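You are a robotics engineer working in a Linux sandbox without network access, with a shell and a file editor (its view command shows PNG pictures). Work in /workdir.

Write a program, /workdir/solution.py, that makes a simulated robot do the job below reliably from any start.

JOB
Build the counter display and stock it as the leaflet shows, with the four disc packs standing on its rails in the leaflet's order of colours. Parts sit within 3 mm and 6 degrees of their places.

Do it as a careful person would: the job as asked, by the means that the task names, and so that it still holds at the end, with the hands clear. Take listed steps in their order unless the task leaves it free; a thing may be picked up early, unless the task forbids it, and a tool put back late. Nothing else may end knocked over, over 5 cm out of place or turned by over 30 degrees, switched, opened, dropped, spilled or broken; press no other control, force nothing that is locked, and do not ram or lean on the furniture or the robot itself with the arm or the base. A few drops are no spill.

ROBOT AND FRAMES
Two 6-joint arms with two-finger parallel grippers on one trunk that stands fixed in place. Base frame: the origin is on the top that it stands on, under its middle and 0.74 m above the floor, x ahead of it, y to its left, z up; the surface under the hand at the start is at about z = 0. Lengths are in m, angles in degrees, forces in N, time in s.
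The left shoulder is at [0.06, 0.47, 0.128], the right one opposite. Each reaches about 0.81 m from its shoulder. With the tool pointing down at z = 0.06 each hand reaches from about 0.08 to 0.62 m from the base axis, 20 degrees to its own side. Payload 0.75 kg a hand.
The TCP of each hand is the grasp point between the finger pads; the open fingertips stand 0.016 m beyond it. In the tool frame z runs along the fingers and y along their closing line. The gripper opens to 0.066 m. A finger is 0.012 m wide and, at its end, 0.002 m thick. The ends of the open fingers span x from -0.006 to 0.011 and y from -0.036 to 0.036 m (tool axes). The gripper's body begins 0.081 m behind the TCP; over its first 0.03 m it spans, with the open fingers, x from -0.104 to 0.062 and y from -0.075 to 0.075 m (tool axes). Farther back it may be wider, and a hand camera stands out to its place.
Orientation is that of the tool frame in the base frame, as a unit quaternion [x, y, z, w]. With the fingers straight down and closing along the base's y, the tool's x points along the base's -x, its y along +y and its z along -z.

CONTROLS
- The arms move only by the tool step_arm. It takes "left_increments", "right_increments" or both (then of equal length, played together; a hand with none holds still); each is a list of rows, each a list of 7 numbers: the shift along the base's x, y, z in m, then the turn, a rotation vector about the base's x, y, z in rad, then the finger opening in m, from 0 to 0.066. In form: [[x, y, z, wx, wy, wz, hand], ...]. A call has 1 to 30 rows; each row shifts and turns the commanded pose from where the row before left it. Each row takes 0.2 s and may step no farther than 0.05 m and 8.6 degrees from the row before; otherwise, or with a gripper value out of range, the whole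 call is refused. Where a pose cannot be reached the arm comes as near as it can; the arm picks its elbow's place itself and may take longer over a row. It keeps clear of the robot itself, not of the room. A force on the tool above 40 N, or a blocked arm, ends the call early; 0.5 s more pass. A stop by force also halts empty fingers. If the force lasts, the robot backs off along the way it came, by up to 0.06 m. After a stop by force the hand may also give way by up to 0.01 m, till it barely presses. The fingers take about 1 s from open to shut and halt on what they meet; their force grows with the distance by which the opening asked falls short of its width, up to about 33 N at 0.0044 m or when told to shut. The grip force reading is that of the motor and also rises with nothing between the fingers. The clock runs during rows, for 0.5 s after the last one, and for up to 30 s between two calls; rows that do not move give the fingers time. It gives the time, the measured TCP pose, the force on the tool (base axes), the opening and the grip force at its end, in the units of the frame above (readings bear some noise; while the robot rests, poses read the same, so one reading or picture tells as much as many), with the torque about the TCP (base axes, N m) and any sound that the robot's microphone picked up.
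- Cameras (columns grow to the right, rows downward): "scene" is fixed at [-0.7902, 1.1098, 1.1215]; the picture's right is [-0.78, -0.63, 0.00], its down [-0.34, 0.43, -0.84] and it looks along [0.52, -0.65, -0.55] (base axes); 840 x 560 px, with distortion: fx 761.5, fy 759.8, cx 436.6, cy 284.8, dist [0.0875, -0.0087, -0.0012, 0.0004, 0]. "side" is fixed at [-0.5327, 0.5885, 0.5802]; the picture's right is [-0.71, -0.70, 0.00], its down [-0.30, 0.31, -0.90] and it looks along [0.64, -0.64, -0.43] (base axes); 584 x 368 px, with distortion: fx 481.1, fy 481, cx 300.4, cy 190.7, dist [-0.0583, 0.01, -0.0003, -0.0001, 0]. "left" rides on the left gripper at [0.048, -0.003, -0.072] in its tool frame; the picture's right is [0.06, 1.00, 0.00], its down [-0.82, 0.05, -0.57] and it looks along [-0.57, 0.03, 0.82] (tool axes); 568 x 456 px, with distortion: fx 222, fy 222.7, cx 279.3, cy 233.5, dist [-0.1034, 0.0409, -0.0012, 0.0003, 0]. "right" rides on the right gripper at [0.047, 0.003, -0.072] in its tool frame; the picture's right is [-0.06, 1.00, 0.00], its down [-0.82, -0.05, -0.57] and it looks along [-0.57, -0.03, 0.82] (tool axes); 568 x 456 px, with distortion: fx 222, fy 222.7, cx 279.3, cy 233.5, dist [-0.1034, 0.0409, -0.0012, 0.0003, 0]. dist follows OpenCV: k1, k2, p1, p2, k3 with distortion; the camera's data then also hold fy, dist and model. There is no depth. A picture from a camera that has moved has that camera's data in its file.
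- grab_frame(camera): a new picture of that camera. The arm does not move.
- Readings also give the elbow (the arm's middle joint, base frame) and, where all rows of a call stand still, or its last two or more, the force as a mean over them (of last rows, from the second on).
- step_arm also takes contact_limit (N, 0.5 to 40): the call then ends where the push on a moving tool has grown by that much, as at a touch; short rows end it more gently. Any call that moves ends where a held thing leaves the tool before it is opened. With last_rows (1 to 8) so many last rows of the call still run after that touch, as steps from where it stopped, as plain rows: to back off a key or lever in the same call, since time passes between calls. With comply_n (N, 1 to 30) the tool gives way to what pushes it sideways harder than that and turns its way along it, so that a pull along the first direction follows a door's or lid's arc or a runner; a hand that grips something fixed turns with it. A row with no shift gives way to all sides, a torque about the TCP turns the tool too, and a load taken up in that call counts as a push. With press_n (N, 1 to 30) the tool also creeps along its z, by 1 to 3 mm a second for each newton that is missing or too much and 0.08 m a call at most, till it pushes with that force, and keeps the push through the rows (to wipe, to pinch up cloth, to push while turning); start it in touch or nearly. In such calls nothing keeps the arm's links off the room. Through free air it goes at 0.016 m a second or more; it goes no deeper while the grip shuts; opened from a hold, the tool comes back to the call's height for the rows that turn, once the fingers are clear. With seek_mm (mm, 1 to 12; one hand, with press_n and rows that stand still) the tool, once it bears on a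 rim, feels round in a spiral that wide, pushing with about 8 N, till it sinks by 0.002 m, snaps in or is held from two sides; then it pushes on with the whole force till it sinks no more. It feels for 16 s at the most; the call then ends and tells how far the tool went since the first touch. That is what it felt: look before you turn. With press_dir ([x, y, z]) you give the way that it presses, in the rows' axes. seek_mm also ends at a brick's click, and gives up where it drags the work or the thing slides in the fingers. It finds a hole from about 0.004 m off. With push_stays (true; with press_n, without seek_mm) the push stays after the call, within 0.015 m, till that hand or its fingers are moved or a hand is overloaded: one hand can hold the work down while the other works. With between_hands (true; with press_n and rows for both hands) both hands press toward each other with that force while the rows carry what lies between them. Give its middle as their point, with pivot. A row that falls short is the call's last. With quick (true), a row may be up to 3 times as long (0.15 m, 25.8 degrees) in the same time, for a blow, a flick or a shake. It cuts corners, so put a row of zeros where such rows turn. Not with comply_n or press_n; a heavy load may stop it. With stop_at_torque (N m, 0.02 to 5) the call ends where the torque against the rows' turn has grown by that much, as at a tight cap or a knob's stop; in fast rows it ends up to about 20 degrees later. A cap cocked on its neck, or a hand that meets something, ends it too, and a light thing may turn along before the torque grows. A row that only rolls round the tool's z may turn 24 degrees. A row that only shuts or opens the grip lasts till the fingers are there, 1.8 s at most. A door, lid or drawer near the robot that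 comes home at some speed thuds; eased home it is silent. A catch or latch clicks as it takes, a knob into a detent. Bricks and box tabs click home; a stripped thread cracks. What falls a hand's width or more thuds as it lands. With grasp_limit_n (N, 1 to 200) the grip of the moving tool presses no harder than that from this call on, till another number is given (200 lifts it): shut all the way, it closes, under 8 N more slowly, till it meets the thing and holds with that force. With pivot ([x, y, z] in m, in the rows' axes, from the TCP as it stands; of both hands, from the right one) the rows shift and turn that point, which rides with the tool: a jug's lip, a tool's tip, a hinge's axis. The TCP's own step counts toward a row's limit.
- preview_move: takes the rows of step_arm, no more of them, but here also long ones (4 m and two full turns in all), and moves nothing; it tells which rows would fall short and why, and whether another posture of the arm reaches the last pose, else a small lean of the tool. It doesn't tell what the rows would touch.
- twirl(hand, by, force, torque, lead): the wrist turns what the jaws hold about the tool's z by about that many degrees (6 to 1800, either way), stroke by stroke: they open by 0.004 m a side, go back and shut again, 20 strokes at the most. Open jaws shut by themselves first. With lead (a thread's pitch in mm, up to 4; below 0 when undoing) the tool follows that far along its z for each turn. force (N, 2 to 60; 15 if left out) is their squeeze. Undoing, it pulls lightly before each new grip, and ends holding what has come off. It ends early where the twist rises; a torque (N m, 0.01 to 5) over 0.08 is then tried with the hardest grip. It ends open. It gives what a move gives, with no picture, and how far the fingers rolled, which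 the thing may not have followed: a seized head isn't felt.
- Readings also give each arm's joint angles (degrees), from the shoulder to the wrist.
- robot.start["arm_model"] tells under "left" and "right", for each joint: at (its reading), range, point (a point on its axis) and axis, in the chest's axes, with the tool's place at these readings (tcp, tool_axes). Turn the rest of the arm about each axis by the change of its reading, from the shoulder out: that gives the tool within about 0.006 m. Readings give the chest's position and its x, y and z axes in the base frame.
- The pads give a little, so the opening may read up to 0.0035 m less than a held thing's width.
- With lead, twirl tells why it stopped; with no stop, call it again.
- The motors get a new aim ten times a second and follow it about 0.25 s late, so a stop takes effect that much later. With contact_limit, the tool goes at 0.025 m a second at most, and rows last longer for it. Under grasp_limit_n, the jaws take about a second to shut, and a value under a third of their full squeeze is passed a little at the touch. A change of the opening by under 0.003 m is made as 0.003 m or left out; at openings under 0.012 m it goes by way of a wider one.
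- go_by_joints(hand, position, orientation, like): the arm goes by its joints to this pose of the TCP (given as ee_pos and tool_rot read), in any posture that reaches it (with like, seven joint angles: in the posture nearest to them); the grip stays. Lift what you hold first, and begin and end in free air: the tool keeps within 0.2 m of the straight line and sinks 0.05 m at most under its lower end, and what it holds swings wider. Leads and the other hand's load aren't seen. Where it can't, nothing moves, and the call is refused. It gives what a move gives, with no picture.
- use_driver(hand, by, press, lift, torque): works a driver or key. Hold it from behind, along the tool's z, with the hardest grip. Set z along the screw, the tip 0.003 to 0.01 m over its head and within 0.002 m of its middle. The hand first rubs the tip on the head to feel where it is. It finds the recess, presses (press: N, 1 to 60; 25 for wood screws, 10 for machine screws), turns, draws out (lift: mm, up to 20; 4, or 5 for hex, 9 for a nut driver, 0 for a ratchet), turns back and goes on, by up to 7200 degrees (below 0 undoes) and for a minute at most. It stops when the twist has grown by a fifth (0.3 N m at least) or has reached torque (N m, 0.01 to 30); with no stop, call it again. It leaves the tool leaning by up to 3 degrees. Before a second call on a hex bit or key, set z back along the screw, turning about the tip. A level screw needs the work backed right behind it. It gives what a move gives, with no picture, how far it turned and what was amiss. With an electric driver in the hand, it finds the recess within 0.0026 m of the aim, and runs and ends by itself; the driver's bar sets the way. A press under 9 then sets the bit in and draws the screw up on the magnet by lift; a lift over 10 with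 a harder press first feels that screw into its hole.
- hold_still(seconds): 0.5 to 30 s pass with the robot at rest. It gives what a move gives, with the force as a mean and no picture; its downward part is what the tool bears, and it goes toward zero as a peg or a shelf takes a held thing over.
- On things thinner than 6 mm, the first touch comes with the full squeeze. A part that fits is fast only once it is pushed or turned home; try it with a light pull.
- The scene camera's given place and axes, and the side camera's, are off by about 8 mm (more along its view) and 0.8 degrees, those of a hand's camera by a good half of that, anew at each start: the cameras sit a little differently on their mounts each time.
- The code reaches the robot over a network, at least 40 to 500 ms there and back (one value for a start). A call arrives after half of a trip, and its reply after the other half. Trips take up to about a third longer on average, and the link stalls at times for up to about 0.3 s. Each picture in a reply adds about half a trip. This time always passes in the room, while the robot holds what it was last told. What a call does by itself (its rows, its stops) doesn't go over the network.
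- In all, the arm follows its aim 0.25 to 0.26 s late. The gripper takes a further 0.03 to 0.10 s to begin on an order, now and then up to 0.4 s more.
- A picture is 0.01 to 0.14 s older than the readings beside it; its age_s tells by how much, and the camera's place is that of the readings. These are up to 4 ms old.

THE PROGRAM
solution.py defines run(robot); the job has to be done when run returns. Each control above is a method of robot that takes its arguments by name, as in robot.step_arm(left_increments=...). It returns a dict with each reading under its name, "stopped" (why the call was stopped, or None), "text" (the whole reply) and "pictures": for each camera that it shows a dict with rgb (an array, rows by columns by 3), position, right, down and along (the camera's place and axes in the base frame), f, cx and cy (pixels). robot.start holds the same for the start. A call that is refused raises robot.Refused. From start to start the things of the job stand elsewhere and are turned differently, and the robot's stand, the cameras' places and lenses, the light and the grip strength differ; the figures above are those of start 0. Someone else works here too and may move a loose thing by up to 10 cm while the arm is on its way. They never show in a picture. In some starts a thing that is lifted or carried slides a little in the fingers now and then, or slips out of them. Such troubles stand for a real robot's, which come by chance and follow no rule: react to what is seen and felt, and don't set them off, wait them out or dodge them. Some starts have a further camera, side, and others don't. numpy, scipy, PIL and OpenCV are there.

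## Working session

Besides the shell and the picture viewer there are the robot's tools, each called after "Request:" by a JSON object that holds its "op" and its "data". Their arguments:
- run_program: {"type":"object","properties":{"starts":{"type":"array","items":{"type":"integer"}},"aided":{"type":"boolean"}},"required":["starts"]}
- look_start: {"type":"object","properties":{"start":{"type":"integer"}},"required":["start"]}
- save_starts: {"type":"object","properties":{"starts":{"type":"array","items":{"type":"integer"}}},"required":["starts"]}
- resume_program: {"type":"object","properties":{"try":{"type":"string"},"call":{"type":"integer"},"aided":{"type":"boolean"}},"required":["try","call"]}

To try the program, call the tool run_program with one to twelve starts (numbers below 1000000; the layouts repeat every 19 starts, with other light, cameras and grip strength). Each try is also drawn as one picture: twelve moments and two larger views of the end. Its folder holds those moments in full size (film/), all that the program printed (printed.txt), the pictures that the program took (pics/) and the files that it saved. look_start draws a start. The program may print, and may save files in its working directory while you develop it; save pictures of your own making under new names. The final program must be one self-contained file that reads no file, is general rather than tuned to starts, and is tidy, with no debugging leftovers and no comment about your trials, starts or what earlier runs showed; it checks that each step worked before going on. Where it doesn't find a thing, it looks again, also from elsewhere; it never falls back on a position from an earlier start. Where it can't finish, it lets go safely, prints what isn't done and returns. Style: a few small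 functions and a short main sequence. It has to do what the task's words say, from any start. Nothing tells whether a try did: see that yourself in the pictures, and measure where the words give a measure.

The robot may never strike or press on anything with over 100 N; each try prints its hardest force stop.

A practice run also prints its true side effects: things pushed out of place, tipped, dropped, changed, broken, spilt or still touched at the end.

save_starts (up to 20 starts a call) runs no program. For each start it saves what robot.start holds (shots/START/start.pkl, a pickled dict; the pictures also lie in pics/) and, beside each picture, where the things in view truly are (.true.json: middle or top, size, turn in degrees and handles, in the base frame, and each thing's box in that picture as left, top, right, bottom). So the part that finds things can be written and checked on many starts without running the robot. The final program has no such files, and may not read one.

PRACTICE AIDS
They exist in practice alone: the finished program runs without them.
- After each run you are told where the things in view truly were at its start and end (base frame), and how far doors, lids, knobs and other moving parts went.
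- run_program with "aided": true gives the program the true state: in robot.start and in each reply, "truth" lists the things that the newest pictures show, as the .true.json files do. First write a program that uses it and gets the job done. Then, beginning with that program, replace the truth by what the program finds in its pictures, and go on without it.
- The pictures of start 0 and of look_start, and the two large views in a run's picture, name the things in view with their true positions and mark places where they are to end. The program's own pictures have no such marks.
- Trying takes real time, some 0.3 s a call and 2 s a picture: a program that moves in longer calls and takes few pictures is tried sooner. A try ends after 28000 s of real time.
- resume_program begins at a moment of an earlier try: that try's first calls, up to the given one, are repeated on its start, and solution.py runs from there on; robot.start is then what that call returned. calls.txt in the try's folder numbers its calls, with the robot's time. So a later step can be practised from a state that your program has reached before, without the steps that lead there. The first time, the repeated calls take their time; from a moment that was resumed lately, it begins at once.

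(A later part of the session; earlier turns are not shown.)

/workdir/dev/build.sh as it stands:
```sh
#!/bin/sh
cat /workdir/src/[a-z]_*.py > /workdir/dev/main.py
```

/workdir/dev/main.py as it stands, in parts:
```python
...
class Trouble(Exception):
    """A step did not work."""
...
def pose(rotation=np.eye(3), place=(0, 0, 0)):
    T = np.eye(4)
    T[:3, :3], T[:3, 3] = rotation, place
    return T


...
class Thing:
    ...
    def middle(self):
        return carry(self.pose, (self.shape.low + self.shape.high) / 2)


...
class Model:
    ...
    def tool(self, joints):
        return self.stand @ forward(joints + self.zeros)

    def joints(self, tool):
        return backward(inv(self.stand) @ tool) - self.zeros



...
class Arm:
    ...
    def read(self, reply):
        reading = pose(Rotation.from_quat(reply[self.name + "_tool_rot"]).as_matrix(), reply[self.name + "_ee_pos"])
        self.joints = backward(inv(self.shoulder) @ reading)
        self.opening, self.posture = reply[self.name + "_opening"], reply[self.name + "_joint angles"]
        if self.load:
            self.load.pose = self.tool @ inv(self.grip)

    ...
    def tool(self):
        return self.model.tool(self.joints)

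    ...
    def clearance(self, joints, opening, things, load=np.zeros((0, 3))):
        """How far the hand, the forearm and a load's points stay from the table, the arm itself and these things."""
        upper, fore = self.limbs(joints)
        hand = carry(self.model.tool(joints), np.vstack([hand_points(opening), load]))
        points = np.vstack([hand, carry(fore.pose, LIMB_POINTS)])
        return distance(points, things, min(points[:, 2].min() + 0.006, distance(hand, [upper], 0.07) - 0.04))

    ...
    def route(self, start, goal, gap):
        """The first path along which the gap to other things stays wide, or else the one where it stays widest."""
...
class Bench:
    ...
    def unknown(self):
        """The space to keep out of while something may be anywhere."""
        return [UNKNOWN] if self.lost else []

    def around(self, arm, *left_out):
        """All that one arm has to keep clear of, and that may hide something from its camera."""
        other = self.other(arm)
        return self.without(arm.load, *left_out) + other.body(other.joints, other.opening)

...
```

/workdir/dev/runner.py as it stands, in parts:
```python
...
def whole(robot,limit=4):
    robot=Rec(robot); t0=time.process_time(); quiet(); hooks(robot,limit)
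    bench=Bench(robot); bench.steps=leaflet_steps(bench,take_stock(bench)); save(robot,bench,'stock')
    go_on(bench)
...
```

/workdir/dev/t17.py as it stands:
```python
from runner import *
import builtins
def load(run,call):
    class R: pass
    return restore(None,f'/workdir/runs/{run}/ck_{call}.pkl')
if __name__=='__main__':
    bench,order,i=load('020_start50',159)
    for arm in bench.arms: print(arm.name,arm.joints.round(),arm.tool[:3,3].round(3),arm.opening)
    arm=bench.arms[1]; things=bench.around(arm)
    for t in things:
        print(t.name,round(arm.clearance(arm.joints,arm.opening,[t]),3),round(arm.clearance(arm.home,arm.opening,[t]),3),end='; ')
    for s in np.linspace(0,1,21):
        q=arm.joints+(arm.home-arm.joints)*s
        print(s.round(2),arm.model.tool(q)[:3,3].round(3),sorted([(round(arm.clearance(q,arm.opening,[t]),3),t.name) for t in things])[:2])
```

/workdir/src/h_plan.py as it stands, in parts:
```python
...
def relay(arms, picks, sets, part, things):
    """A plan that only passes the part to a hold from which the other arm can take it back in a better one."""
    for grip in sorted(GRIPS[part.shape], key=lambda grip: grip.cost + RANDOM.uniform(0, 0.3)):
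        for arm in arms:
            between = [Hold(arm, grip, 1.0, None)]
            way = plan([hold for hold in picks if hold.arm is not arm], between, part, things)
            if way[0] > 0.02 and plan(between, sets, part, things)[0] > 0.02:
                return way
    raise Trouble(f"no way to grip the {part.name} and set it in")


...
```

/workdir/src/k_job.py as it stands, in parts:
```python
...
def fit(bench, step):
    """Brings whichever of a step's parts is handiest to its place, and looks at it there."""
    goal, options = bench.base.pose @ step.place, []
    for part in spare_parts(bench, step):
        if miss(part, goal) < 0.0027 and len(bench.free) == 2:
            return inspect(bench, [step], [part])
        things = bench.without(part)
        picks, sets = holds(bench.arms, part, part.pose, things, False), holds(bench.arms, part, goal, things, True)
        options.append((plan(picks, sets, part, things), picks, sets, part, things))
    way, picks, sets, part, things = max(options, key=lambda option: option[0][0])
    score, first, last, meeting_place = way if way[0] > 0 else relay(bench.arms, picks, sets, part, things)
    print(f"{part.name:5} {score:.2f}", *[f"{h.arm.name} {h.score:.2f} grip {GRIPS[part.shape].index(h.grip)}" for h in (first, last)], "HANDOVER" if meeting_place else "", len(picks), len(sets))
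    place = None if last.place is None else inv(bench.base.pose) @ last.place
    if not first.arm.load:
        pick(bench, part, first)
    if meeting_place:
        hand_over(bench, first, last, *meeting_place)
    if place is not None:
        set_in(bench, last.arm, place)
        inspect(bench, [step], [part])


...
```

```bash
cd /workdir && grep -n -i "trouble\|DROP\|GAVE\|^[a-z]* *[0-9]\.[0-9]" runs/030_start56/debug.txt | tail -30; ls runs/030_start56/*.pkl; tail -30 runs/030_start56/debug.txt
```

```text
14:side  0.21 left 0.94 grip 26 right 0.87 grip 11 HANDOVER 49 7
18:DROP 88 side [0.37  0.101 0.198]
21:CHECKPOINT 90 trouble
22:TROUBLE 90 0 the side slipped out of the fingers
25:side  0.15 left 0.59 grip 25 right 0.87 grip 11 HANDOVER 44 7
46:side  0.15 right 0.63 grip 95 left 0.81 grip 8 HANDOVER 14 11
67:rail  0.91 right 0.99 grip 5 right 0.92 grip 5  38 20
71:DROP 231 rail [ 0.241 -0.215  0.275]
74:CHECKPOINT 233 trouble
75:TROUBLE 233 2 the rail slipped out of the fingers
80:CHECKPOINT 365 trouble
81:TROUBLE 365 2 no way to grip the rail and set it in
83:CHECKPOINT 370 trouble
84:TROUBLE 370 2 no clear way for the right arm
86:CHECKPOINT 375 trouble
87:TROUBLE 375 2 no clear way for the right arm
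89:CHECKPOINT 380 trouble
90:TROUBLE 380 2 no clear way for the right arm
92:CHECKPOINT 384 trouble
93:TROUBLE 384 2 no clear way for the right arm
95:CHECKPOINT 388 trouble
96:TROUBLE 388 2 no clear way for the right arm
98:CHECKPOINT 392 trouble
99:TROUBLE 392 2 no clear way for the right arm
101:CHECKPOINT 396 trouble
102:TROUBLE 396 2 no clear way for the right arm
103:GAVE UP 
runs/030_start56/ck_171.pkl
runs/030_start56/ck_222.pkl
runs/030_start56/ck_233.pkl
runs/030_start56/ck_365.pkl
runs/030_start56/ck_370.pkl
runs/030_start56/ck_375.pkl
runs/030_start56/ck_380.pkl
runs/030_start56/ck_384.pkl
runs/030_start56/ck_388.pkl
runs/030_start56/ck_392.pkl
runs/030_start56/ck_396.pkl
runs/030_start56/ck_78.pkl
runs/030_start56/ck_90.pkl
runs/030_start56/start.pkl
CHECKPOINT 233 trouble
TROUBLE 233 2 the rail slipped out of the fingers
   found rail beech 0.32 0.59 [ 0.234 -0.2    0.042]
   found rail beech 0.27 0.62 [ 0.427 -0.29   0.021]
   found rail beech 0.57 0.67 [ 0.445 -0.282  0.014]
Looking again, as no way to grip the rail and set it in.
CHECKPOINT 365 trouble
TROUBLE 365 2 no way to grip the rail and set it in
Looking again, as no clear way for the right arm.
CHECKPOINT 370 trouble
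TROUBLE 370 2 no clear way for the right arm
Looking again, as no clear way for the right arm.
CHECKPOINT 375 trouble
TROUBLE 375 2 no clear way for the right arm
Looking again, as no clear way for the right arm.
CHECKPOINT 380 trouble
TROUBLE 380 2 no clear way for the right arm
Looking again, as no clear way for the right arm.
CHECKPOINT 384 trouble
TROUBLE 384 2 no clear way for the right arm
Looking again, as no clear way for the right arm.
CHECKPOINT 388 trouble
TROUBLE 388 2 no clear way for the right arm
Looking again, as no clear way for the right arm.
CHECKPOINT 392 trouble
TROUBLE 392 2 no clear way for the right arm
Looking again, as no clear way for the right arm.
CHECKPOINT 396 trouble
TROUBLE 396 2 no clear way for the right arm
GAVE UP 
```

```bash
cd /workdir/dev && cat > t29.py <<'E'
from rp import *
from t17 import load
for call in (365,370):
    bench,thing=load('030_start56',call)
    for arm in bench.arms: print(arm.name,arm.joints.round(),arm.tool[:3,3].round(3),arm.opening,arm.home)
    for arm in bench.arms:
        things=bench.around(arm)+bench.unknown()
        print(arm.name,sorted([(round(arm.clearance(arm.joints,arm.opening,[t]),3),t.name) for t in things])[:3],sorted([(round(arm.clearance(arm.home,arm.opening,[t]),3),t.name) for t in things])[:3], round(arm.clearance(arm.joints,arm.opening,[]),3))
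    print([ (t.name,t.middle.round(3)) for t in bench.things], bench.lost)
E
python t29.py
```

```text
left [-16. -22. 105.   0.  97.  -0.] [0.24  0.42  0.253] 0.0658 [-15. -22. 105.   0.  97.   0.]
right [ 119.  -26.  120.  -33.   85. -125.] [ 0.07  -0.267  0.215] 0.0661 [ 15. -22. 105.   0.  97.   0.]Traceback (most recent call last):
  File "/workdir/dev/t29.py", line 8, in <module>
    print(arm.name,sorted([(round(arm.clearance(arm.joints,arm.opening,[t]),3),t.name) for t in things])[:3],sorted([(round(arm.clearance(arm.home,arm.opening,[t]),3),t.name) for t in things])[:3], round(arm.clearance(arm.joints,arm.opening,[]),3))
                                  ~~~~~~~~~~~~~^^^^^^^^^^^^^^^^^^^^^^^^^^^^
  File "/workdir/dev/main.py", line 530, in clearance
    return distance(points, things, min(points[:, 2].min() + 0.006, distance(hand, [upper], 0.07) - 0.04))
  File "/workdir/dev/main.py", line 478, in distance
    local = carry(inv(thing.pose), points)
                  ~~~^^^^^^^^^^^^
    ainv = _umath_linalg.inv(a, signature=signature)
    raise LinAlgError("Singular matrix")
numpy.linalg.LinAlgError: Singular matrix
```

```bash
cd /workdir/dev && python - <<'E'
from rp import *
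from t17 import load
bench,thing=load('030_start56',370)
print([(t.name,t.pose.round(2).tolist()) for t in bench.things if abs(np.linalg.det(t.pose)-1)>1e-3])
bench.things=[t for t in bench.things if abs(np.linalg.det(t.pose)-1)<1e-3]
for arm in bench.arms:
    things=bench.around(arm)+bench.unknown()
    print(arm.name,arm.joints.round(),sorted([(round(arm.clearance(arm.joints,arm.opening,[t]),3),t.name) for t in things])[:3],sorted([(round(arm.clearance(arm.home,arm.opening,[t]),3),t.name) for t in things])[:3], round(arm.clearance(arm.joints,arm.opening,[]),3))
arm=bench.arms[1]; things=bench.around(arm)
t=time.time(); print(np.round(arm.route(arm.joints,arm.home,lambda q: arm.clearance(q,arm.opening,things))),time.time()-t)
E
```

```text
[('rail', [[0.0, 0.0, 0.0, 0.44], [0.0, 0.0, 0.0, -0.28], [0.0, 0.0, 0.0, 0.01], [0.0, 0.0, 0.0, 1.0]])]
left [-16. -22. 106.   0.  96.  -1.] [(0.03, 'arm'), (0.03, 'arm'), (0.03, 'base')] [(0.03, 'arm'), (0.03, 'arm'), (0.03, 'base')] 0.03
right [ 128.  -26.  112.  -33.   97. -122.] [(0.03, 'arm'), (0.03, 'arm'), (0.03, 'base')] [(0.03, 'arm'), (0.03, 'arm'), (0.03, 'base')] 0.03
[[ 15. -22. 105.  -0.  97.   0.]] 0.12352943420410156
```

```bash
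cd /workdir && python - <<'E'
p='src/h_plan.py'; s=open(p).read()
s=s.replace("""                return way
    raise Trouble(f"no way to grip the {part.name} and set it in")
""","""                return way
    return None
""")
open(p,'w').write(s)
p='src/k_job.py'; s=open(p).read()
s=s.replace("""    way, picks, sets, part, things = max(options, key=lambda option: option[0][0])
    score, first, last, meeting_place = way if way[0] > 0 else relay(bench.arms, picks, sets, part, things)
""","""    way, picks, sets, part, things = max(options, key=lambda option: option[0][0] * (1 if option[3].carrier else 20))
    score, first, last, meeting_place = way if way[0] > 0.01 else relay(bench.arms, picks, sets, part, things) or way
    if not first:
        raise Trouble(f"there is no way to grip the {part.name} and set it in")
""")
s=s.replace('''"""Brings whichever of a step's parts is handiest to its place, and looks at it there."""''','''"""Brings the handiest of a step's parts, or one that has fallen, to its place, and looks at it there."""''')
open(p,'w').write(s)
E
sh dev/build.sh; cat > solution.py <<'E'
import sys; sys.path.insert(0,'/workdir/dev')
from runner import *
def run(robot):
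    whole(robot,limit=6)
E
```

```text
(no output)
```

Request:
{"op": "run_program", "data": {"starts": [58,59,60,61,62,63]}}

```text
start 58: the program ran to its end; ended at 1492 s after 499 calls; force stops 0; side effects: none; picture: runs/031_start58/film.png
truly, at the start (base frame, m): display base middle [0.259, 0.025, 0.011], turned -150.0 degrees; display side middle [0.365, 0.308, 0.069], turned -96.0 degrees; display side middle [0.359, 0.253, 0.069], turned -96.0 degrees; price tag middle [0.349, 0.202, 0.025], turned -96.0 degrees; header sign middle [0.236, 0.276, 0.035], turned -68.0 degrees; beaded rail middle [0.222, -0.29, 0.019], turned -88.0 degrees; beaded rail middle [0.274, -0.288, 0.019], turned -88.0 degrees; disc pack middle [0.144, -0.235, 0.035], turned 148.0 degrees; disc pack middle [0.557, -0.246, 0.035], turned 27.0 degrees; disc pack middle [0.455, -0.377, 0.035], turned -99.0 degrees; disc pack middle [0.374, -0.215, 0.04], turned -87.0 degrees; leaflet middle [0.548, 0.022, 0.133], turned -88.0 degrees; pack rest middle [0.376, -0.242, 0.007], turned -87.0 degrees; parts rack middle [0.354, 0.254, 0.01], turned -96.0 degrees; rail rest middle [0.247, -0.289, 0.011], turned -88.0 degrees; sign rest middle [0.236, 0.276, 0.008], turned -68.0 degrees
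truly, at the end (base frame, m): display base middle [0.263, 0.029, 0.011], turned -151.0 degrees; display side middle [0.183, -0.025, 0.071], turned -151.0 degrees; display side middle [0.352, 0.07, 0.071], turned -151.0 degrees; price tag middle [0.234, 0.08, 0.027], turned -151.0 degrees; header sign middle [0.289, -0.017, 0.13], turned 29.0 degrees; beaded rail middle [0.271, 0.014, 0.042], turned -151.0 degrees; beaded rail middle [0.247, 0.057, 0.042], turned -151.0 degrees; disc pack middle [0.313, 0.066, 0.073], turned -151.0 degrees; disc pack middle [0.278, 0.046, 0.073], turned 29.0 degrees; disc pack middle [0.241, 0.025, 0.073], turned -151.0 degrees; disc pack middle [0.204, 0.004, 0.073], turned 29.0 degrees; rail rest middle [0.247, -0.289, 0.011], turned -88.0 degrees; sign rest middle [0.239, 0.277, 0.008], turned -69.0 degrees; parts rack middle [0.353, 0.257, 0.01], turned -97.0 degrees; pack rest middle [0.376, -0.242, 0.007], turned -87.0 degrees; clamp bar middle [0.215, -0.67, 0.016], turned -90.0 degrees
DONE 203

start 59: the program ran to its end; ended at 1382 s after 468 calls; force stops 0; side effects: none; picture: runs/031_start59/film.png
truly, at the start (base frame, m): display base middle [0.308, 0.02, 0.011], turned -90.0 degrees; display side middle [0.388, 0.349, 0.069], turned -112.0 degrees; display side middle [0.367, 0.298, 0.069], turned -112.0 degrees; price tag middle [0.343, 0.252, 0.025], turned -112.0 degrees; header sign middle [0.156, 0.218, 0.035], turned -88.0 degrees; beaded rail middle [0.146, -0.258, 0.019], turned -72.0 degrees; beaded rail middle [0.195, -0.243, 0.019], turned -72.0 degrees; disc pack middle [0.168, -0.042, 0.035], turned 126.0 degrees; disc pack middle [0.412, 0.006, 0.035], turned -13.0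 degrees; disc pack middle [0.501, -0.388, 0.035], turned 21.0 degrees; disc pack middle [0.37, -0.154, 0.041], turned 60.0 degrees; parts rack middle [0.363, 0.3, 0.01], turned -112.0 degrees; pack rest middle [0.375, -0.241, 0.007], turned -87.0 degrees; leaflet middle [0.56, 0.058, 0.133], turned -91.0 degrees; sign rest middle [0.156, 0.218, 0.008], turned -88.0 degrees; rail rest middle [0.17, -0.251, 0.011], turned -72.0 degrees
truly, at the end (base frame, m): display base middle [0.307, 0.023, 0.011], turned -90.0 degrees; display side middle [0.315, -0.074, 0.071], turned -90.0 degrees; display side middle [0.314, 0.12, 0.071], turned -90.0 degrees; price tag middle [0.248, 0.023, 0.027], turned -90.0 degrees; header sign middle [0.359, 0.023, 0.13], turned 90.0 degrees; beaded rail middle [0.324, 0.023, 0.042], turned -90.0 degrees; beaded rail middle [0.275, 0.024, 0.042], turned 90.0 degrees; disc pack middle [0.3, 0.085, 0.073], turned -90.0 degrees; disc pack middle [0.299, 0.043, 0.073], turned -90.0 degrees; disc pack middle [0.3, 0.002, 0.073], turned -90.0 degrees; disc pack middle [0.299, -0.039, 0.073], turned 90.0 degrees; parts rack middle [0.363, 0.3, 0.01], turned -113.0 degrees; rail rest middle [0.171, -0.25, 0.011], turned -72.0 degrees; sign rest middle [0.159, 0.218, 0.008], turned -87.0 degrees; pack rest middle [0.374, -0.242, 0.007], turned -87.0 degrees; clamp bar middle [0.215, -0.67, 0.016], turned -90.0 degrees
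DONE 214

start 60: the program ran to its end; ended at 1413 s after 456 calls; force stops 0; side effects: none; picture: runs/031_start60/film.png
truly, at the start (base frame, m): display base middle [0.279, 0.02, 0.011], turned -87.0 degrees; display side middle [0.377, 0.349, 0.069], turned -112.0 degrees; display side middle [0.357, 0.299, 0.069], turned -112.0 degrees; price tag middle [0.332, 0.252, 0.025], turned -112.0 degrees; header sign middle [0.218, 0.317, 0.035], turned -79.0 degrees; beaded rail middle [0.202, -0.274, 0.019], turned -99.0 degrees; beaded rail middle [0.253, -0.282, 0.019], turned -99.0 degrees; disc pack middle [0.265, -0.454, 0.035], turned 14.0 degrees; disc pack middle [0.419, -0.071, 0.035], turned -156.0 degrees; disc pack middle [0.435, -0.38, 0.035], turned -19.0 degrees; disc pack middle [0.132, -0.017, 0.035], turned -140.0 degrees; pack rest middle [0.37, -0.245, 0.007], turned -90.0 degrees; rail rest middle [0.227, -0.278, 0.011], turned -99.0 degrees; parts rack middle [0.352, 0.3, 0.01], turned -112.0 degrees; leaflet middle [0.566, 0.034, 0.133], turned -87.0 degrees; sign rest middle [0.218, 0.317, 0.008], turned -79.0 degrees
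truly, at the end (base frame, m): display base middle [0.277, 0.024, 0.011], turned -87.0 degrees; display side middle [0.279, 0.121, 0.071], turned -87.0 degrees; display side middle [0.291, -0.073, 0.071], turned -87.0 degrees; price tag middle [0.218, 0.021, 0.027], turned -87.0 degrees; header sign middle [0.33, 0.027, 0.13], turned 93.0 degrees; beaded rail middle [0.294, 0.025, 0.042], turned -87.0 degrees; beaded rail middle [0.246, 0.022, 0.042], turned 93.0 degrees; disc pack middle [0.267, 0.086, 0.073], turned 93.0 degrees; disc pack middle [0.269, 0.044, 0.073], turned 93.0 degrees; disc pack middle [0.271, 0.003, 0.073], turned 93.0 degrees; disc pack middle [0.274, -0.038, 0.073], turned -87.0 degrees; sign rest middle [0.218, 0.317, 0.008], turned -79.0 degrees; rail rest middle [0.228, -0.278, 0.011], turned -99.0 degrees; parts rack middle [0.352, 0.3, 0.01], turned -112.0 degrees; pack rest middle [0.37, -0.245, 0.007], turned -90.0 degrees; clamp bar middle [0.215, -0.67, 0.016], turned -90.0 degrees
DONE 234

start 61: the program ran to its end; ended at 1433 s after 485 calls; force stops 0; side effects: none; picture: runs/031_start61/film.png
truly, at the start (base frame, m): display base middle [0.35, 0.019, 0.011], turned -101.0 degrees; display side middle [0.394, 0.35, 0.069], turned -88.0 degrees; display side middle [0.396, 0.295, 0.069], turned -88.0 degrees; price tag middle [0.393, 0.243, 0.025], turned -88.0 degrees; header sign middle [0.247, 0.332, 0.035], turned -125.0 degrees; beaded rail middle [0.162, -0.224, 0.019], turned -91.0 degrees; beaded rail middle [0.214, -0.225, 0.019], turned -91.0 degrees; disc pack middle [0.46, -0.367, 0.035], turned 92.0 degrees; disc pack middle [0.187, 0.125, 0.035], turned 45.0 degrees; disc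 pack middle [0.283, -0.432, 0.035], turned -101.0 degrees; disc pack middle [0.214, 0.024, 0.035], turned -24.0 degrees; parts rack middle [0.391, 0.294, 0.01], turned -88.0 degrees; sign rest middle [0.247, 0.332, 0.008], turned -125.0 degrees; leaflet middle [0.559, -0.019, 0.133], turned -89.0 degrees; rail rest middle [0.187, -0.225, 0.011], turned -91.0 degrees; pack rest middle [0.37, -0.245, 0.007], turned -90.0 degrees
truly, at the end (base frame, m): display base middle [0.35, 0.022, 0.011], turned -101.0 degrees; display side middle [0.375, 0.116, 0.071], turned -101.0 degrees; display side middle [0.339, -0.074, 0.071], turned -101.0 degrees; price tag middle [0.291, 0.034, 0.027], turned -101.0 degrees; header sign middle [0.401, 0.012, 0.13], turned -101.0 degrees; beaded rail middle [0.366, 0.019, 0.042], turned -101.0 degrees; beaded rail middle [0.318, 0.028, 0.042], turned 79.0 degrees; disc pack middle [0.354, 0.084, 0.073], turned -101.0 degrees; disc pack middle [0.346, 0.044, 0.073], turned -101.0 degrees; disc pack middle [0.338, 0.003, 0.073], turned 79.0 degrees; disc pack middle [0.331, -0.037, 0.073], turned 79.0 degrees; sign rest middle [0.246, 0.332, 0.008], turned -125.0 degrees; parts rack middle [0.393, 0.296, 0.01], turned -86.0 degrees; rail rest middle [0.189, -0.225, 0.011], turned -92.0 degrees; pack rest middle [0.37, -0.245, 0.007], turned -90.0 degrees; clamp bar middle [0.215, -0.67, 0.016], turned -90.0 degrees
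DONE 204

start 62: the program ran to its end; ended at 1564 s after 485 calls; force stops 0; side effects: none; picture: runs/031_start62/film.png
truly, at the start (base frame, m): display base middle [0.236, -0.027, 0.011], turned -92.0 degrees; display side middle [0.409, 0.286, 0.069], turned -80.0 degrees; display side middle [0.418, 0.232, 0.069], turned -80.0 degrees; price tag middle [0.422, 0.18, 0.025], turned -80.0 degrees; header sign middle [0.256, 0.268, 0.035], turned -79.0 degrees; beaded rail middle [0.194, -0.277, 0.019], turned -108.0 degrees; beaded rail middle [0.243, -0.293, 0.019], turned -108.0 degrees; disc pack middle [0.485, -0.327, 0.035], turned 146.0 degrees; disc pack middle [0.41, -0.405, 0.035], turned 141.0 degrees; disc pack middle [0.394, -0.061, 0.035], turned -28.0 degrees; disc pack middle [0.36, 0.054, 0.035], turned -44.0 degrees; parts rack middle [0.414, 0.231, 0.01], turned -80.0 degrees; sign rest middle [0.256, 0.268, 0.008], turned -79.0 degrees; pack rest middle [0.394, -0.276, 0.007], turned -85.0 degrees; rail rest middle [0.218, -0.285, 0.011], turned -108.0 degrees; leaflet middle [0.619, -0.03, 0.133], turned -90.0 degrees
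truly, at the end (base frame, m): display base middle [0.235, -0.03, 0.011], turned -92.0 degrees; display side middle [0.247, 0.067, 0.071], turned -92.0 degrees; display side middle [0.239, -0.127, 0.071], turned -92.0 degrees; price tag middle [0.176, -0.027, 0.027], turned -92.0 degrees; header sign middle [0.288, -0.032, 0.13], turned 88.0 degrees; beaded rail middle [0.253, -0.031, 0.042], turned -92.0 degrees; beaded rail middle [0.204, -0.028, 0.042], turned -92.0 degrees; disc pack middle [0.231, 0.033, 0.073], turned -92.0 degrees; disc pack middle [0.229, -0.009, 0.073], turned 88.0 degrees; disc pack middle [0.227, -0.05, 0.073], turned 88.0 degrees; disc pack middle [0.225, -0.091, 0.073], turned -92.0 degrees; rail rest middle [0.218, -0.285, 0.011], turned -108.0 degrees; sign rest middle [0.258, 0.268, 0.008], turned -78.0 degrees; pack rest middle [0.394, -0.276, 0.007], turned -85.0 degrees; parts rack middle [0.413, 0.233, 0.01], turned -81.0 degrees; clamp bar middle [0.265, -0.72, 0.016], turned -90.0 degrees
DONE 233

start 63: the program ran to its end; ended at 1513 s after 517 calls; force stops 0; side effects: none; picture: runs/031_start63/film.png
truly, at the start (base frame, m): display base middle [0.411, -0.016, 0.011], turned 98.0 degrees; display side middle [0.396, 0.262, 0.069], turned -85.0 degrees; display side middle [0.401, 0.207, 0.069], turned -85.0 degrees; price tag middle [0.401, 0.155, 0.025], turned -85.0 degrees; header sign middle [0.262, 0.244, 0.035], turned -97.0 degrees; beaded rail middle [0.279, -0.35, 0.019], turned -80.0 degrees; beaded rail middle [0.33, -0.341, 0.019], turned -80.0 degrees; disc pack middle [0.413, -0.518, 0.035], turned -6.0 degrees; disc pack middle [0.221, -0.147, 0.035], turned 15.0 degrees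; disc pack middle [0.539, -0.375, 0.035], turned -21.0 degrees; disc pack middle [0.117, -0.284, 0.035], turned -57.0 degrees; parts rack middle [0.396, 0.207, 0.01], turned -85.0 degrees; pack rest middle [0.42, -0.295, 0.007], turned -90.0 degrees; rail rest middle [0.304, -0.345, 0.011], turned -80.0 degrees; sign rest middle [0.262, 0.244, 0.008], turned -97.0 degrees; leaflet middle [0.621, -0.005, 0.133], turned -88.0 degrees
truly, at the end (base frame, m): display base middle [0.27, -0.007, 0.011], turned 163.0 degrees; display side middle [0.361, -0.042, 0.071], turned 163.0 degrees; display side middle [0.175, 0.015, 0.071], turned 163.0 degrees; price tag middle [0.288, 0.05, 0.027], turned 163.0 degrees; header sign middle [0.254, -0.057, 0.13], turned -17.0 degrees; beaded rail middle [0.265, -0.022, 0.042], turned 163.0 degrees; beaded rail middle [0.28, 0.024, 0.042], turned 163.0 degrees; disc pack middle [0.333, -0.018, 0.073], turned 163.0 degrees; disc pack middle [0.292, -0.005, 0.073], turned -17.0 degrees; disc pack middle [0.252, 0.007, 0.073], turned 163.0 degrees; disc pack middle [0.212, 0.02, 0.073], turned 163.0 degrees; rail rest middle [0.304, -0.345, 0.011], turned -80.0 degrees; sign rest middle [0.262, 0.244, 0.008], turned -96.0 degrees; pack rest middle [0.42, -0.295, 0.007], turned -90.0 degrees; parts rack middle [0.396, 0.208, 0.01], turned -84.0 degrees; clamp bar middle [0.265, -0.72, 0.016], turned -90.0 degrees
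DONE 235
```

Request:
{"op": "run_program", "data": {"starts": [64,65,66,67,68,69,70]}}

```text
start 64: the program ran to its end; ended at 2004 s after 893 calls; force stops 0; side effects: none; picture: runs/032_start64/film.png
truly, at the start (base frame, m): display base middle [0.288, 0.023, 0.011], turned -79.0 degrees; display side middle [0.381, 0.321, 0.069], turned -103.0 degrees; display side middle [0.369, 0.267, 0.069], turned -103.0 degrees; price tag middle [0.353, 0.218, 0.025], turned -103.0 degrees; header sign middle [0.213, 0.33, 0.035], turned -77.0 degrees; beaded rail middle [0.226, -0.29, 0.019], turned -95.0 degrees; beaded rail middle [0.278, -0.294, 0.019], turned -95.0 degrees; disc pack middle [0.449, -0.369, 0.035], turned -87.0 degrees; disc pack middle [0.462, -0.296, 0.035], turned 0.0 degrees; disc pack middle [0.111, -0.076, 0.035], turned 24.0 degrees; disc pack middle [0.421, -0.047, 0.035], turned -2.0 degrees; parts rack middle [0.364, 0.268, 0.01], turned -103.0 degrees; pack rest middle [0.37, -0.245, 0.007], turned -90.0 degrees; rail rest middle [0.252, -0.292, 0.011], turned -95.0 degrees; leaflet middle [0.569, -0.001, 0.133], turned -92.0 degrees; sign rest middle [0.213, 0.33, 0.008], turned -77.0 degrees
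truly, at the end (base frame, m): display base middle [0.289, 0.022, 0.011], turned -79.0 degrees; display side middle [0.315, -0.072, 0.071], turned -79.0 degrees; display side middle [0.279, 0.119, 0.071], turned -79.0 degrees; price tag middle [0.23, 0.011, 0.027], turned -79.0 degrees; header sign middle [0.341, 0.032, 0.13], turned -79.0 degrees; beaded rail middle [0.306, 0.025, 0.042], turned -79.0 degrees; beaded rail middle [0.258, 0.017, 0.042], turned 101.0 degrees; disc pack middle [0.271, 0.082, 0.073], turned -79.0 degrees; disc pack middle [0.278, 0.041, 0.073], turned 101.0 degrees; disc pack middle [0.286, 0.0, 0.073], turned -79.0 degrees; disc pack middle [0.294, -0.04, 0.073], turned 101.0 degrees; sign rest middle [0.212, 0.33, 0.008], turned -77.0 degrees; rail rest middle [0.25, -0.292, 0.011], turned -95.0 degrees; parts rack middle [0.364, 0.269, 0.01], turned -103.0 degrees; pack rest middle [0.37, -0.245, 0.007], turned -90.0 degrees; clamp bar middle [0.215, -0.67, 0.016], turned -90.0 degrees
TROUBLE 751 8 the sign did not go in
DONE 226

start 65: the program ran to its end; ended at 1531 s after 541 calls; force stops 0; side effects: none; picture: runs/032_start65/film.png
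truly, at the start (base frame, m): display base middle [0.3, 0.028, 0.011], turned -89.0 degrees; display side middle [0.356, 0.321, 0.069], turned -86.0 degrees; display side middle [0.359, 0.266, 0.069], turned -86.0 degrees; price tag middle [0.358, 0.214, 0.025], turned -86.0 degrees; header sign middle [0.098, 0.186, 0.035], turned -126.0 degrees; beaded rail middle [0.195, -0.259, 0.019], turned -78.0 degrees; beaded rail middle [0.246, -0.248, 0.019], turned -78.0 degrees; disc pack middle [0.195, -0.027, 0.035], turned -173.0 degrees; disc pack middle [0.125, -0.018, 0.035], turned 108.0 degrees; disc pack middle [0.25, -0.429, 0.035], turned -37.0 degrees; disc pack middle [0.446, -0.363, 0.035], turned 31.0 degrees; leaflet middle [0.567, 0.07, 0.133], turned -88.0 degrees; parts rack middle [0.354, 0.266, 0.01], turned -86.0 degrees; pack rest middle [0.37, -0.245, 0.007], turned -90.0 degrees; rail rest middle [0.22, -0.254, 0.011], turned -78.0 degrees; sign rest middle [0.098, 0.186, 0.008], turned -126.0 degrees
truly, at the end (base frame, m): display base middle [0.299, 0.029, 0.011], turned -89.0 degrees; display side middle [0.308, -0.068, 0.071], turned -89.0 degrees; display side middle [0.306, 0.126, 0.071], turned -89.0 degrees; price tag middle [0.24, 0.029, 0.027], turned -89.0 degrees; header sign middle [0.352, 0.03, 0.13], turned 91.0 degrees; beaded rail middle [0.268, 0.029, 0.042], turned -89.0 degrees; beaded rail middle [0.317, 0.029, 0.042], turned 91.0 degrees; disc pack middle [0.291, 0.092, 0.073], turned -89.0 degrees; disc pack middle [0.292, 0.051, 0.073], turned 91.0 degrees; disc pack middle [0.292, 0.009, 0.073], turned 91.0 degrees; disc pack middle [0.293, -0.033, 0.073], turned -89.0 degrees; rail rest middle [0.221, -0.254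, 0.011], turned -78.0 degrees; parts rack middle [0.353, 0.267, 0.01], turned -87.0 degrees; pack rest middle [0.37, -0.245, 0.007], turned -90.0 degrees; clamp bar middle [0.215, -0.67, 0.016], turned -90.0 degrees; sign rest middle [0.101, 0.184, 0.008], turned -126.0 degrees
DONE 207

start 66: the program ran to its end; ended at 1471 s after 484 calls; force stops 0; side effects: none; picture: runs/032_start66/film.png
truly, at the start (base frame, m): display base middle [0.219, -0.027, 0.011], turned -146.0 degrees; display side middle [0.417, 0.304, 0.069], turned -86.0 degrees; display side middle [0.421, 0.249, 0.069], turned -86.0 degrees; price tag middle [0.42, 0.197, 0.025], turned -86.0 degrees; header sign middle [0.291, 0.272, 0.035], turned -66.0 degrees; beaded rail middle [0.264, -0.301, 0.019], turned -85.0 degrees; beaded rail middle [0.316, -0.297, 0.019], turned -85.0 degrees; disc pack middle [0.536, -0.453, 0.035], turned -123.0 degrees; disc pack middle [0.43, -0.065, 0.035], turned -136.0 degrees; disc pack middle [0.53, -0.378, 0.035], turned -73.0 degrees; disc pack middle [0.145, -0.229, 0.035], turned 8.0 degrees; parts rack middle [0.416, 0.249, 0.01], turned -86.0 degrees; rail rest middle [0.289, -0.299, 0.011], turned -85.0 degrees; sign rest middle [0.291, 0.272, 0.008], turned -66.0 degrees; pack rest middle [0.42, -0.295, 0.007], turned -90.0 degrees; leaflet middle [0.617, 0.02, 0.133], turned -88.0 degrees
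truly, at the end (base frame, m): display base middle [0.218, -0.027, 0.011], turned -146.0 degrees; display side middle [0.142, -0.086, 0.071], turned -146.0 degrees; display side middle [0.303, 0.021, 0.071], turned -146.0 degrees; price tag middle [0.186, 0.023, 0.027], turned -146.0 degrees; header sign middle [0.248, -0.07, 0.13], turned 34.0 degrees; beaded rail middle [0.227, -0.041, 0.042], turned 34.0 degrees; beaded rail middle [0.2, 0.0, 0.042], turned -146.0 degrees; disc pack middle [0.267, 0.015, 0.073], turned 34.0 degrees; disc pack middle [0.232, -0.008, 0.073], turned -146.0 degrees; disc pack middle [0.198, -0.031, 0.073], turned 34.0 degrees; disc pack middle [0.163, -0.054, 0.073], turned 34.0 degrees; rail rest middle [0.29, -0.299, 0.011], turned -85.0 degrees; sign rest middle [0.291, 0.272, 0.008], turned -66.0 degrees; pack rest middle [0.42, -0.295, 0.007], turned -90.0 degrees; parts rack middle [0.414, 0.253, 0.01], turned -85.0 degrees; clamp bar middle [0.265, -0.72, 0.016], turned -90.0 degrees
DONE 230

start 67: the program ran to its end; ended at 1691 s after 617 calls; force stops 0; side effects: none; picture: runs/032_start67/film.png
truly, at the start (base frame, m): display base middle [0.327, 0.02, 0.011], turned -98.0 degrees; display side middle [0.392, 0.348, 0.069], turned -110.0 degrees; display side middle [0.374, 0.297, 0.069], turned -110.0 degrees; price tag middle [0.351, 0.25, 0.025], turned -110.0 degrees; header sign middle [0.191, 0.203, 0.035], turned -84.0 degrees; beaded rail middle [0.223, -0.243, 0.019], turned -95.0 degrees; beaded rail middle [0.275, -0.247, 0.019], turned -95.0 degrees; disc pack middle [0.089, -0.141, 0.035], turned -40.0 degrees; disc pack middle [0.434, -0.179, 0.035], turned -17.0 degrees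; disc pack middle [0.514, -0.241, 0.035], turned -98.0 degrees; disc pack middle [0.142, 0.012, 0.035], turned 74.0 degrees; sign rest middle [0.191, 0.203, 0.008], turned -84.0 degrees; parts rack middle [0.369, 0.298, 0.01], turned -110.0 degrees; pack rest middle [0.37, -0.245, 0.007], turned -90.0 degrees; rail rest middle [0.248, -0.245, 0.011], turned -95.0 degrees; leaflet middle [0.569, 0.02, 0.133], turned -90.0 degrees
truly, at the end (base frame, m): display base middle [0.326, 0.022, 0.011], turned -97.0 degrees; display side middle [0.323, -0.075, 0.071], turned -97.0 degrees; display side middle [0.345, 0.118, 0.071], turned -97.0 degrees; price tag middle [0.267, 0.029, 0.027], turned -97.0 degrees; header sign middle [0.379, 0.016, 0.13], turned 83.0 degrees; beaded rail middle [0.343, 0.02, 0.042], turned -97.0 degrees; beaded rail middle [0.295, 0.026, 0.042], turned 83.0 degrees; disc pack middle [0.326, 0.086, 0.073], turned 83.0 degrees; disc pack middle [0.321, 0.044, 0.073], turned -97.0 degrees; disc pack middle [0.317, 0.004, 0.073], turned 83.0 degrees; disc pack middle [0.312, -0.038, 0.073], turned -97.0 degrees; rail rest middle [0.251, -0.245, 0.011], turned -95.0 degrees; parts rack middle [0.37, 0.297, 0.01], turned -109.0 degrees; sign rest middle [0.193, 0.203, 0.008], turned -84.0 degrees; pack rest middle [0.37, -0.245, 0.007], turned -90.0 degrees; clamp bar middle [0.215, -0.67, 0.016], turned -90.0 degrees
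DONE 220

start 68: the program ran to its end; ended at 1406 s after 455 calls; force stops 0; side effects: none; picture: runs/032_start68/film.png
truly, at the start (base frame, m): display base middle [0.245, 0.012, 0.011], turned 157.0 degrees; display side middle [0.34, 0.317, 0.069], turned -59.0 degrees; display side middle [0.368, 0.27, 0.069], turned -59.0 degrees; price tag middle [0.39, 0.222, 0.025], turned -59.0 degrees; header sign middle [0.211, 0.316, 0.035], turned -99.0 degrees; beaded rail middle [0.215, -0.245, 0.019], turned -90.0 degrees; beaded rail middle [0.267, -0.245, 0.019], turned -90.0 degrees; disc pack middle [0.467, -0.441, 0.035], turned 178.0 degrees; disc pack middle [0.487, -0.271, 0.035], turned 151.0 degrees; disc pack middle [0.318, -0.31, 0.035], turned 14.0 degrees; disc pack middle [0.114, -0.158, 0.035], turned 86.0 degrees; pack rest middle [0.37, -0.245, 0.007], turned -90.0 degrees; rail rest middle [0.24, -0.245, 0.011], turned -90.0 degrees; parts rack middle [0.364, 0.267, 0.01], turned -59.0 degrees; leaflet middle [0.556, 0.002, 0.133], turned -91.0 degrees; sign rest middle [0.211, 0.316, 0.008], turned -99.0 degrees
truly, at the end (base frame, m): display base middle [0.243, 0.012, 0.011], turned 157.0 degrees; display side middle [0.151, 0.044, 0.071], turned 157.0 degrees; display side middle [0.329, -0.033, 0.071], turned 157.0 degrees; price tag middle [0.267, 0.067, 0.027], turned 157.0 degrees; header sign middle [0.222, -0.036, 0.13], turned 157.0 degrees; beaded rail middle [0.236, -0.003, 0.042], turned -23.0 degrees; beaded rail middle [0.255, 0.042, 0.042], turned 157.0 degrees; disc pack middle [0.303, -0.005, 0.073], turned 157.0 degrees; disc pack middle [0.265, 0.011, 0.073], turned -23.0 degrees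; disc pack middle [0.225, 0.028, 0.073], turned 157.0 degrees; disc pack middle [0.189, 0.044, 0.073], turned 157.0 degrees; sign rest middle [0.211, 0.316, 0.008], turned -99.0 degrees; rail rest middle [0.239, -0.245, 0.011], turned -90.0 degrees; parts rack middle [0.361, 0.271, 0.01], turned -59.0 degrees; pack rest middle [0.37, -0.245, 0.007], turned -90.0 degrees; clamp bar middle [0.215, -0.67, 0.016], turned -90.0 degrees
DONE 219

start 69: the program ran to its end; ended at 1361 s after 454 calls; force stops 0; side effects: none; picture: runs/032_start69/film.png
truly, at the start (base frame, m): display base middle [0.252, 0.024, 0.011], turned -3.0 degrees; display side middle [0.411, 0.274, 0.069], turned -93.0 degrees; display side middle [0.408, 0.219, 0.069], turned -93.0 degrees; price tag middle [0.4, 0.168, 0.025], turned -93.0 degrees; header sign middle [0.209, 0.25, 0.035], turned -99.0 degrees; beaded rail middle [0.191, -0.204, 0.019], turned -119.0 degrees; beaded rail middle [0.236, -0.229, 0.019], turned -119.0 degrees; disc pack middle [0.499, -0.412, 0.035], turned -74.0 degrees; disc pack middle [0.504, -0.262, 0.035], turned 174.0 degrees; disc pack middle [0.383, -0.41, 0.035], turned -115.0 degrees; disc pack middle [0.417, -0.17, 0.04], turned -86.0 degrees; parts rack middle [0.403, 0.219, 0.01], turned -93.0 degrees; rail rest middle [0.212, -0.216, 0.011], turned -119.0 degrees; pack rest middle [0.42, -0.198, 0.007], turned -86.0 degrees; sign rest middle [0.209, 0.25, 0.008], turned -99.0 degrees; leaflet middle [0.592, 0.02, 0.133], turned -93.0 degrees
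truly, at the end (base frame, m): display base middle [0.248, 0.023, 0.011], turned -3.0 degrees; display side middle [0.346, 0.025, 0.071], turned -3.0 degrees; display side middle [0.152, 0.035, 0.071], turned -3.0 degrees; price tag middle [0.245, -0.037, 0.027], turned -3.0 degrees; header sign middle [0.251, 0.076, 0.13], turned 177.0 degrees; beaded rail middle [0.25, 0.04, 0.042], turned 177.0 degrees; beaded rail middle [0.247, -0.009, 0.042], turned -3.0 degrees; disc pack middle [0.187, 0.019, 0.073], turned -3.0 degrees; disc pack middle [0.228, 0.016, 0.073], turned 177.0 degrees; disc pack middle [0.27, 0.014, 0.073], turned 177.0 degrees; disc pack middle [0.31, 0.012, 0.073], turned -3.0 degrees; sign rest middle [0.207, 0.251, 0.008], turned -99.0 degrees; rail rest middle [0.214, -0.217, 0.011], turned -119.0 degrees; clamp bar middle [0.265, -0.67, 0.016], turned -90.0 degrees; punch carrier middle [0.16, -0.67, 0.017], turned -90.0 degrees; parts rack middle [0.403, 0.221, 0.01], turned -93.0 degrees
DONE 227

start 70: the program ran to its end; ended at 1503 s after 463 calls; force stops 0; side effects: none; picture: runs/032_start70/film.png
truly, at the start (base frame, m): display base middle [0.363, -0.025, 0.011], turned -91.0 degrees; display side middle [0.419, 0.252, 0.069], turned -94.0 degrees; display side middle [0.415, 0.197, 0.069], turned -94.0 degrees; price tag middle [0.406, 0.146, 0.025], turned -94.0 degrees; header sign middle [0.181, 0.131, 0.035], turned -63.0 degrees; beaded rail middle [0.253, -0.327, 0.019], turned -88.0 degrees; beaded rail middle [0.305, -0.325, 0.019], turned -88.0 degrees; disc pack middle [0.077, -0.088, 0.035], turned -174.0 degrees; disc pack middle [0.493, -0.06, 0.035], turned -171.0 degrees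; disc pack middle [0.527, -0.295, 0.035], turned 35.0 degrees; disc pack middle [0.235, -0.131, 0.035], turned 171.0 degrees; sign rest middle [0.181, 0.131, 0.008], turned -63.0 degrees; rail rest middle [0.279, -0.326, 0.011], turned -88.0 degrees; pack rest middle [0.42, -0.295, 0.007], turned -90.0 degrees; parts rack middle [0.41, 0.198, 0.01], turned -94.0 degrees; leaflet middle [0.624, -0.014, 0.133], turned -91.0 degrees
truly, at the end (base frame, m): display base middle [0.363, -0.024, 0.011], turned -91.0 degrees; display side middle [0.368, -0.122, 0.071], turned -91.0 degrees; display side middle [0.372, 0.072, 0.071], turned -91.0 degrees; price tag middle [0.303, -0.023, 0.027], turned -91.0 degrees; header sign middle [0.415, -0.026, 0.13], turned -91.0 degrees; beaded rail middle [0.38, -0.025, 0.042], turned -91.0 degrees; beaded rail middle [0.331, -0.024, 0.042], turned 89.0 degrees; disc pack middle [0.356, 0.037, 0.073], turned -91.0 degrees; disc pack middle [0.356, -0.004, 0.073], turned 89.0 degrees; disc pack middle [0.355, -0.044, 0.073], turned 89.0 degrees; disc pack middle [0.354, -0.086, 0.073], turned 89.0 degrees; rail rest middle [0.279, -0.326, 0.011], turned -88.0 degrees; pack rest middle [0.42, -0.295, 0.007], turned -90.0 degrees; parts rack middle [0.41, 0.203, 0.01], turned -93.0 degrees; clamp bar middle [0.265, -0.72, 0.016], turned -90.0 degrees; punch carrier middle [0.16, -0.72, 0.017], turned -90.0 degrees
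DONE 192
```

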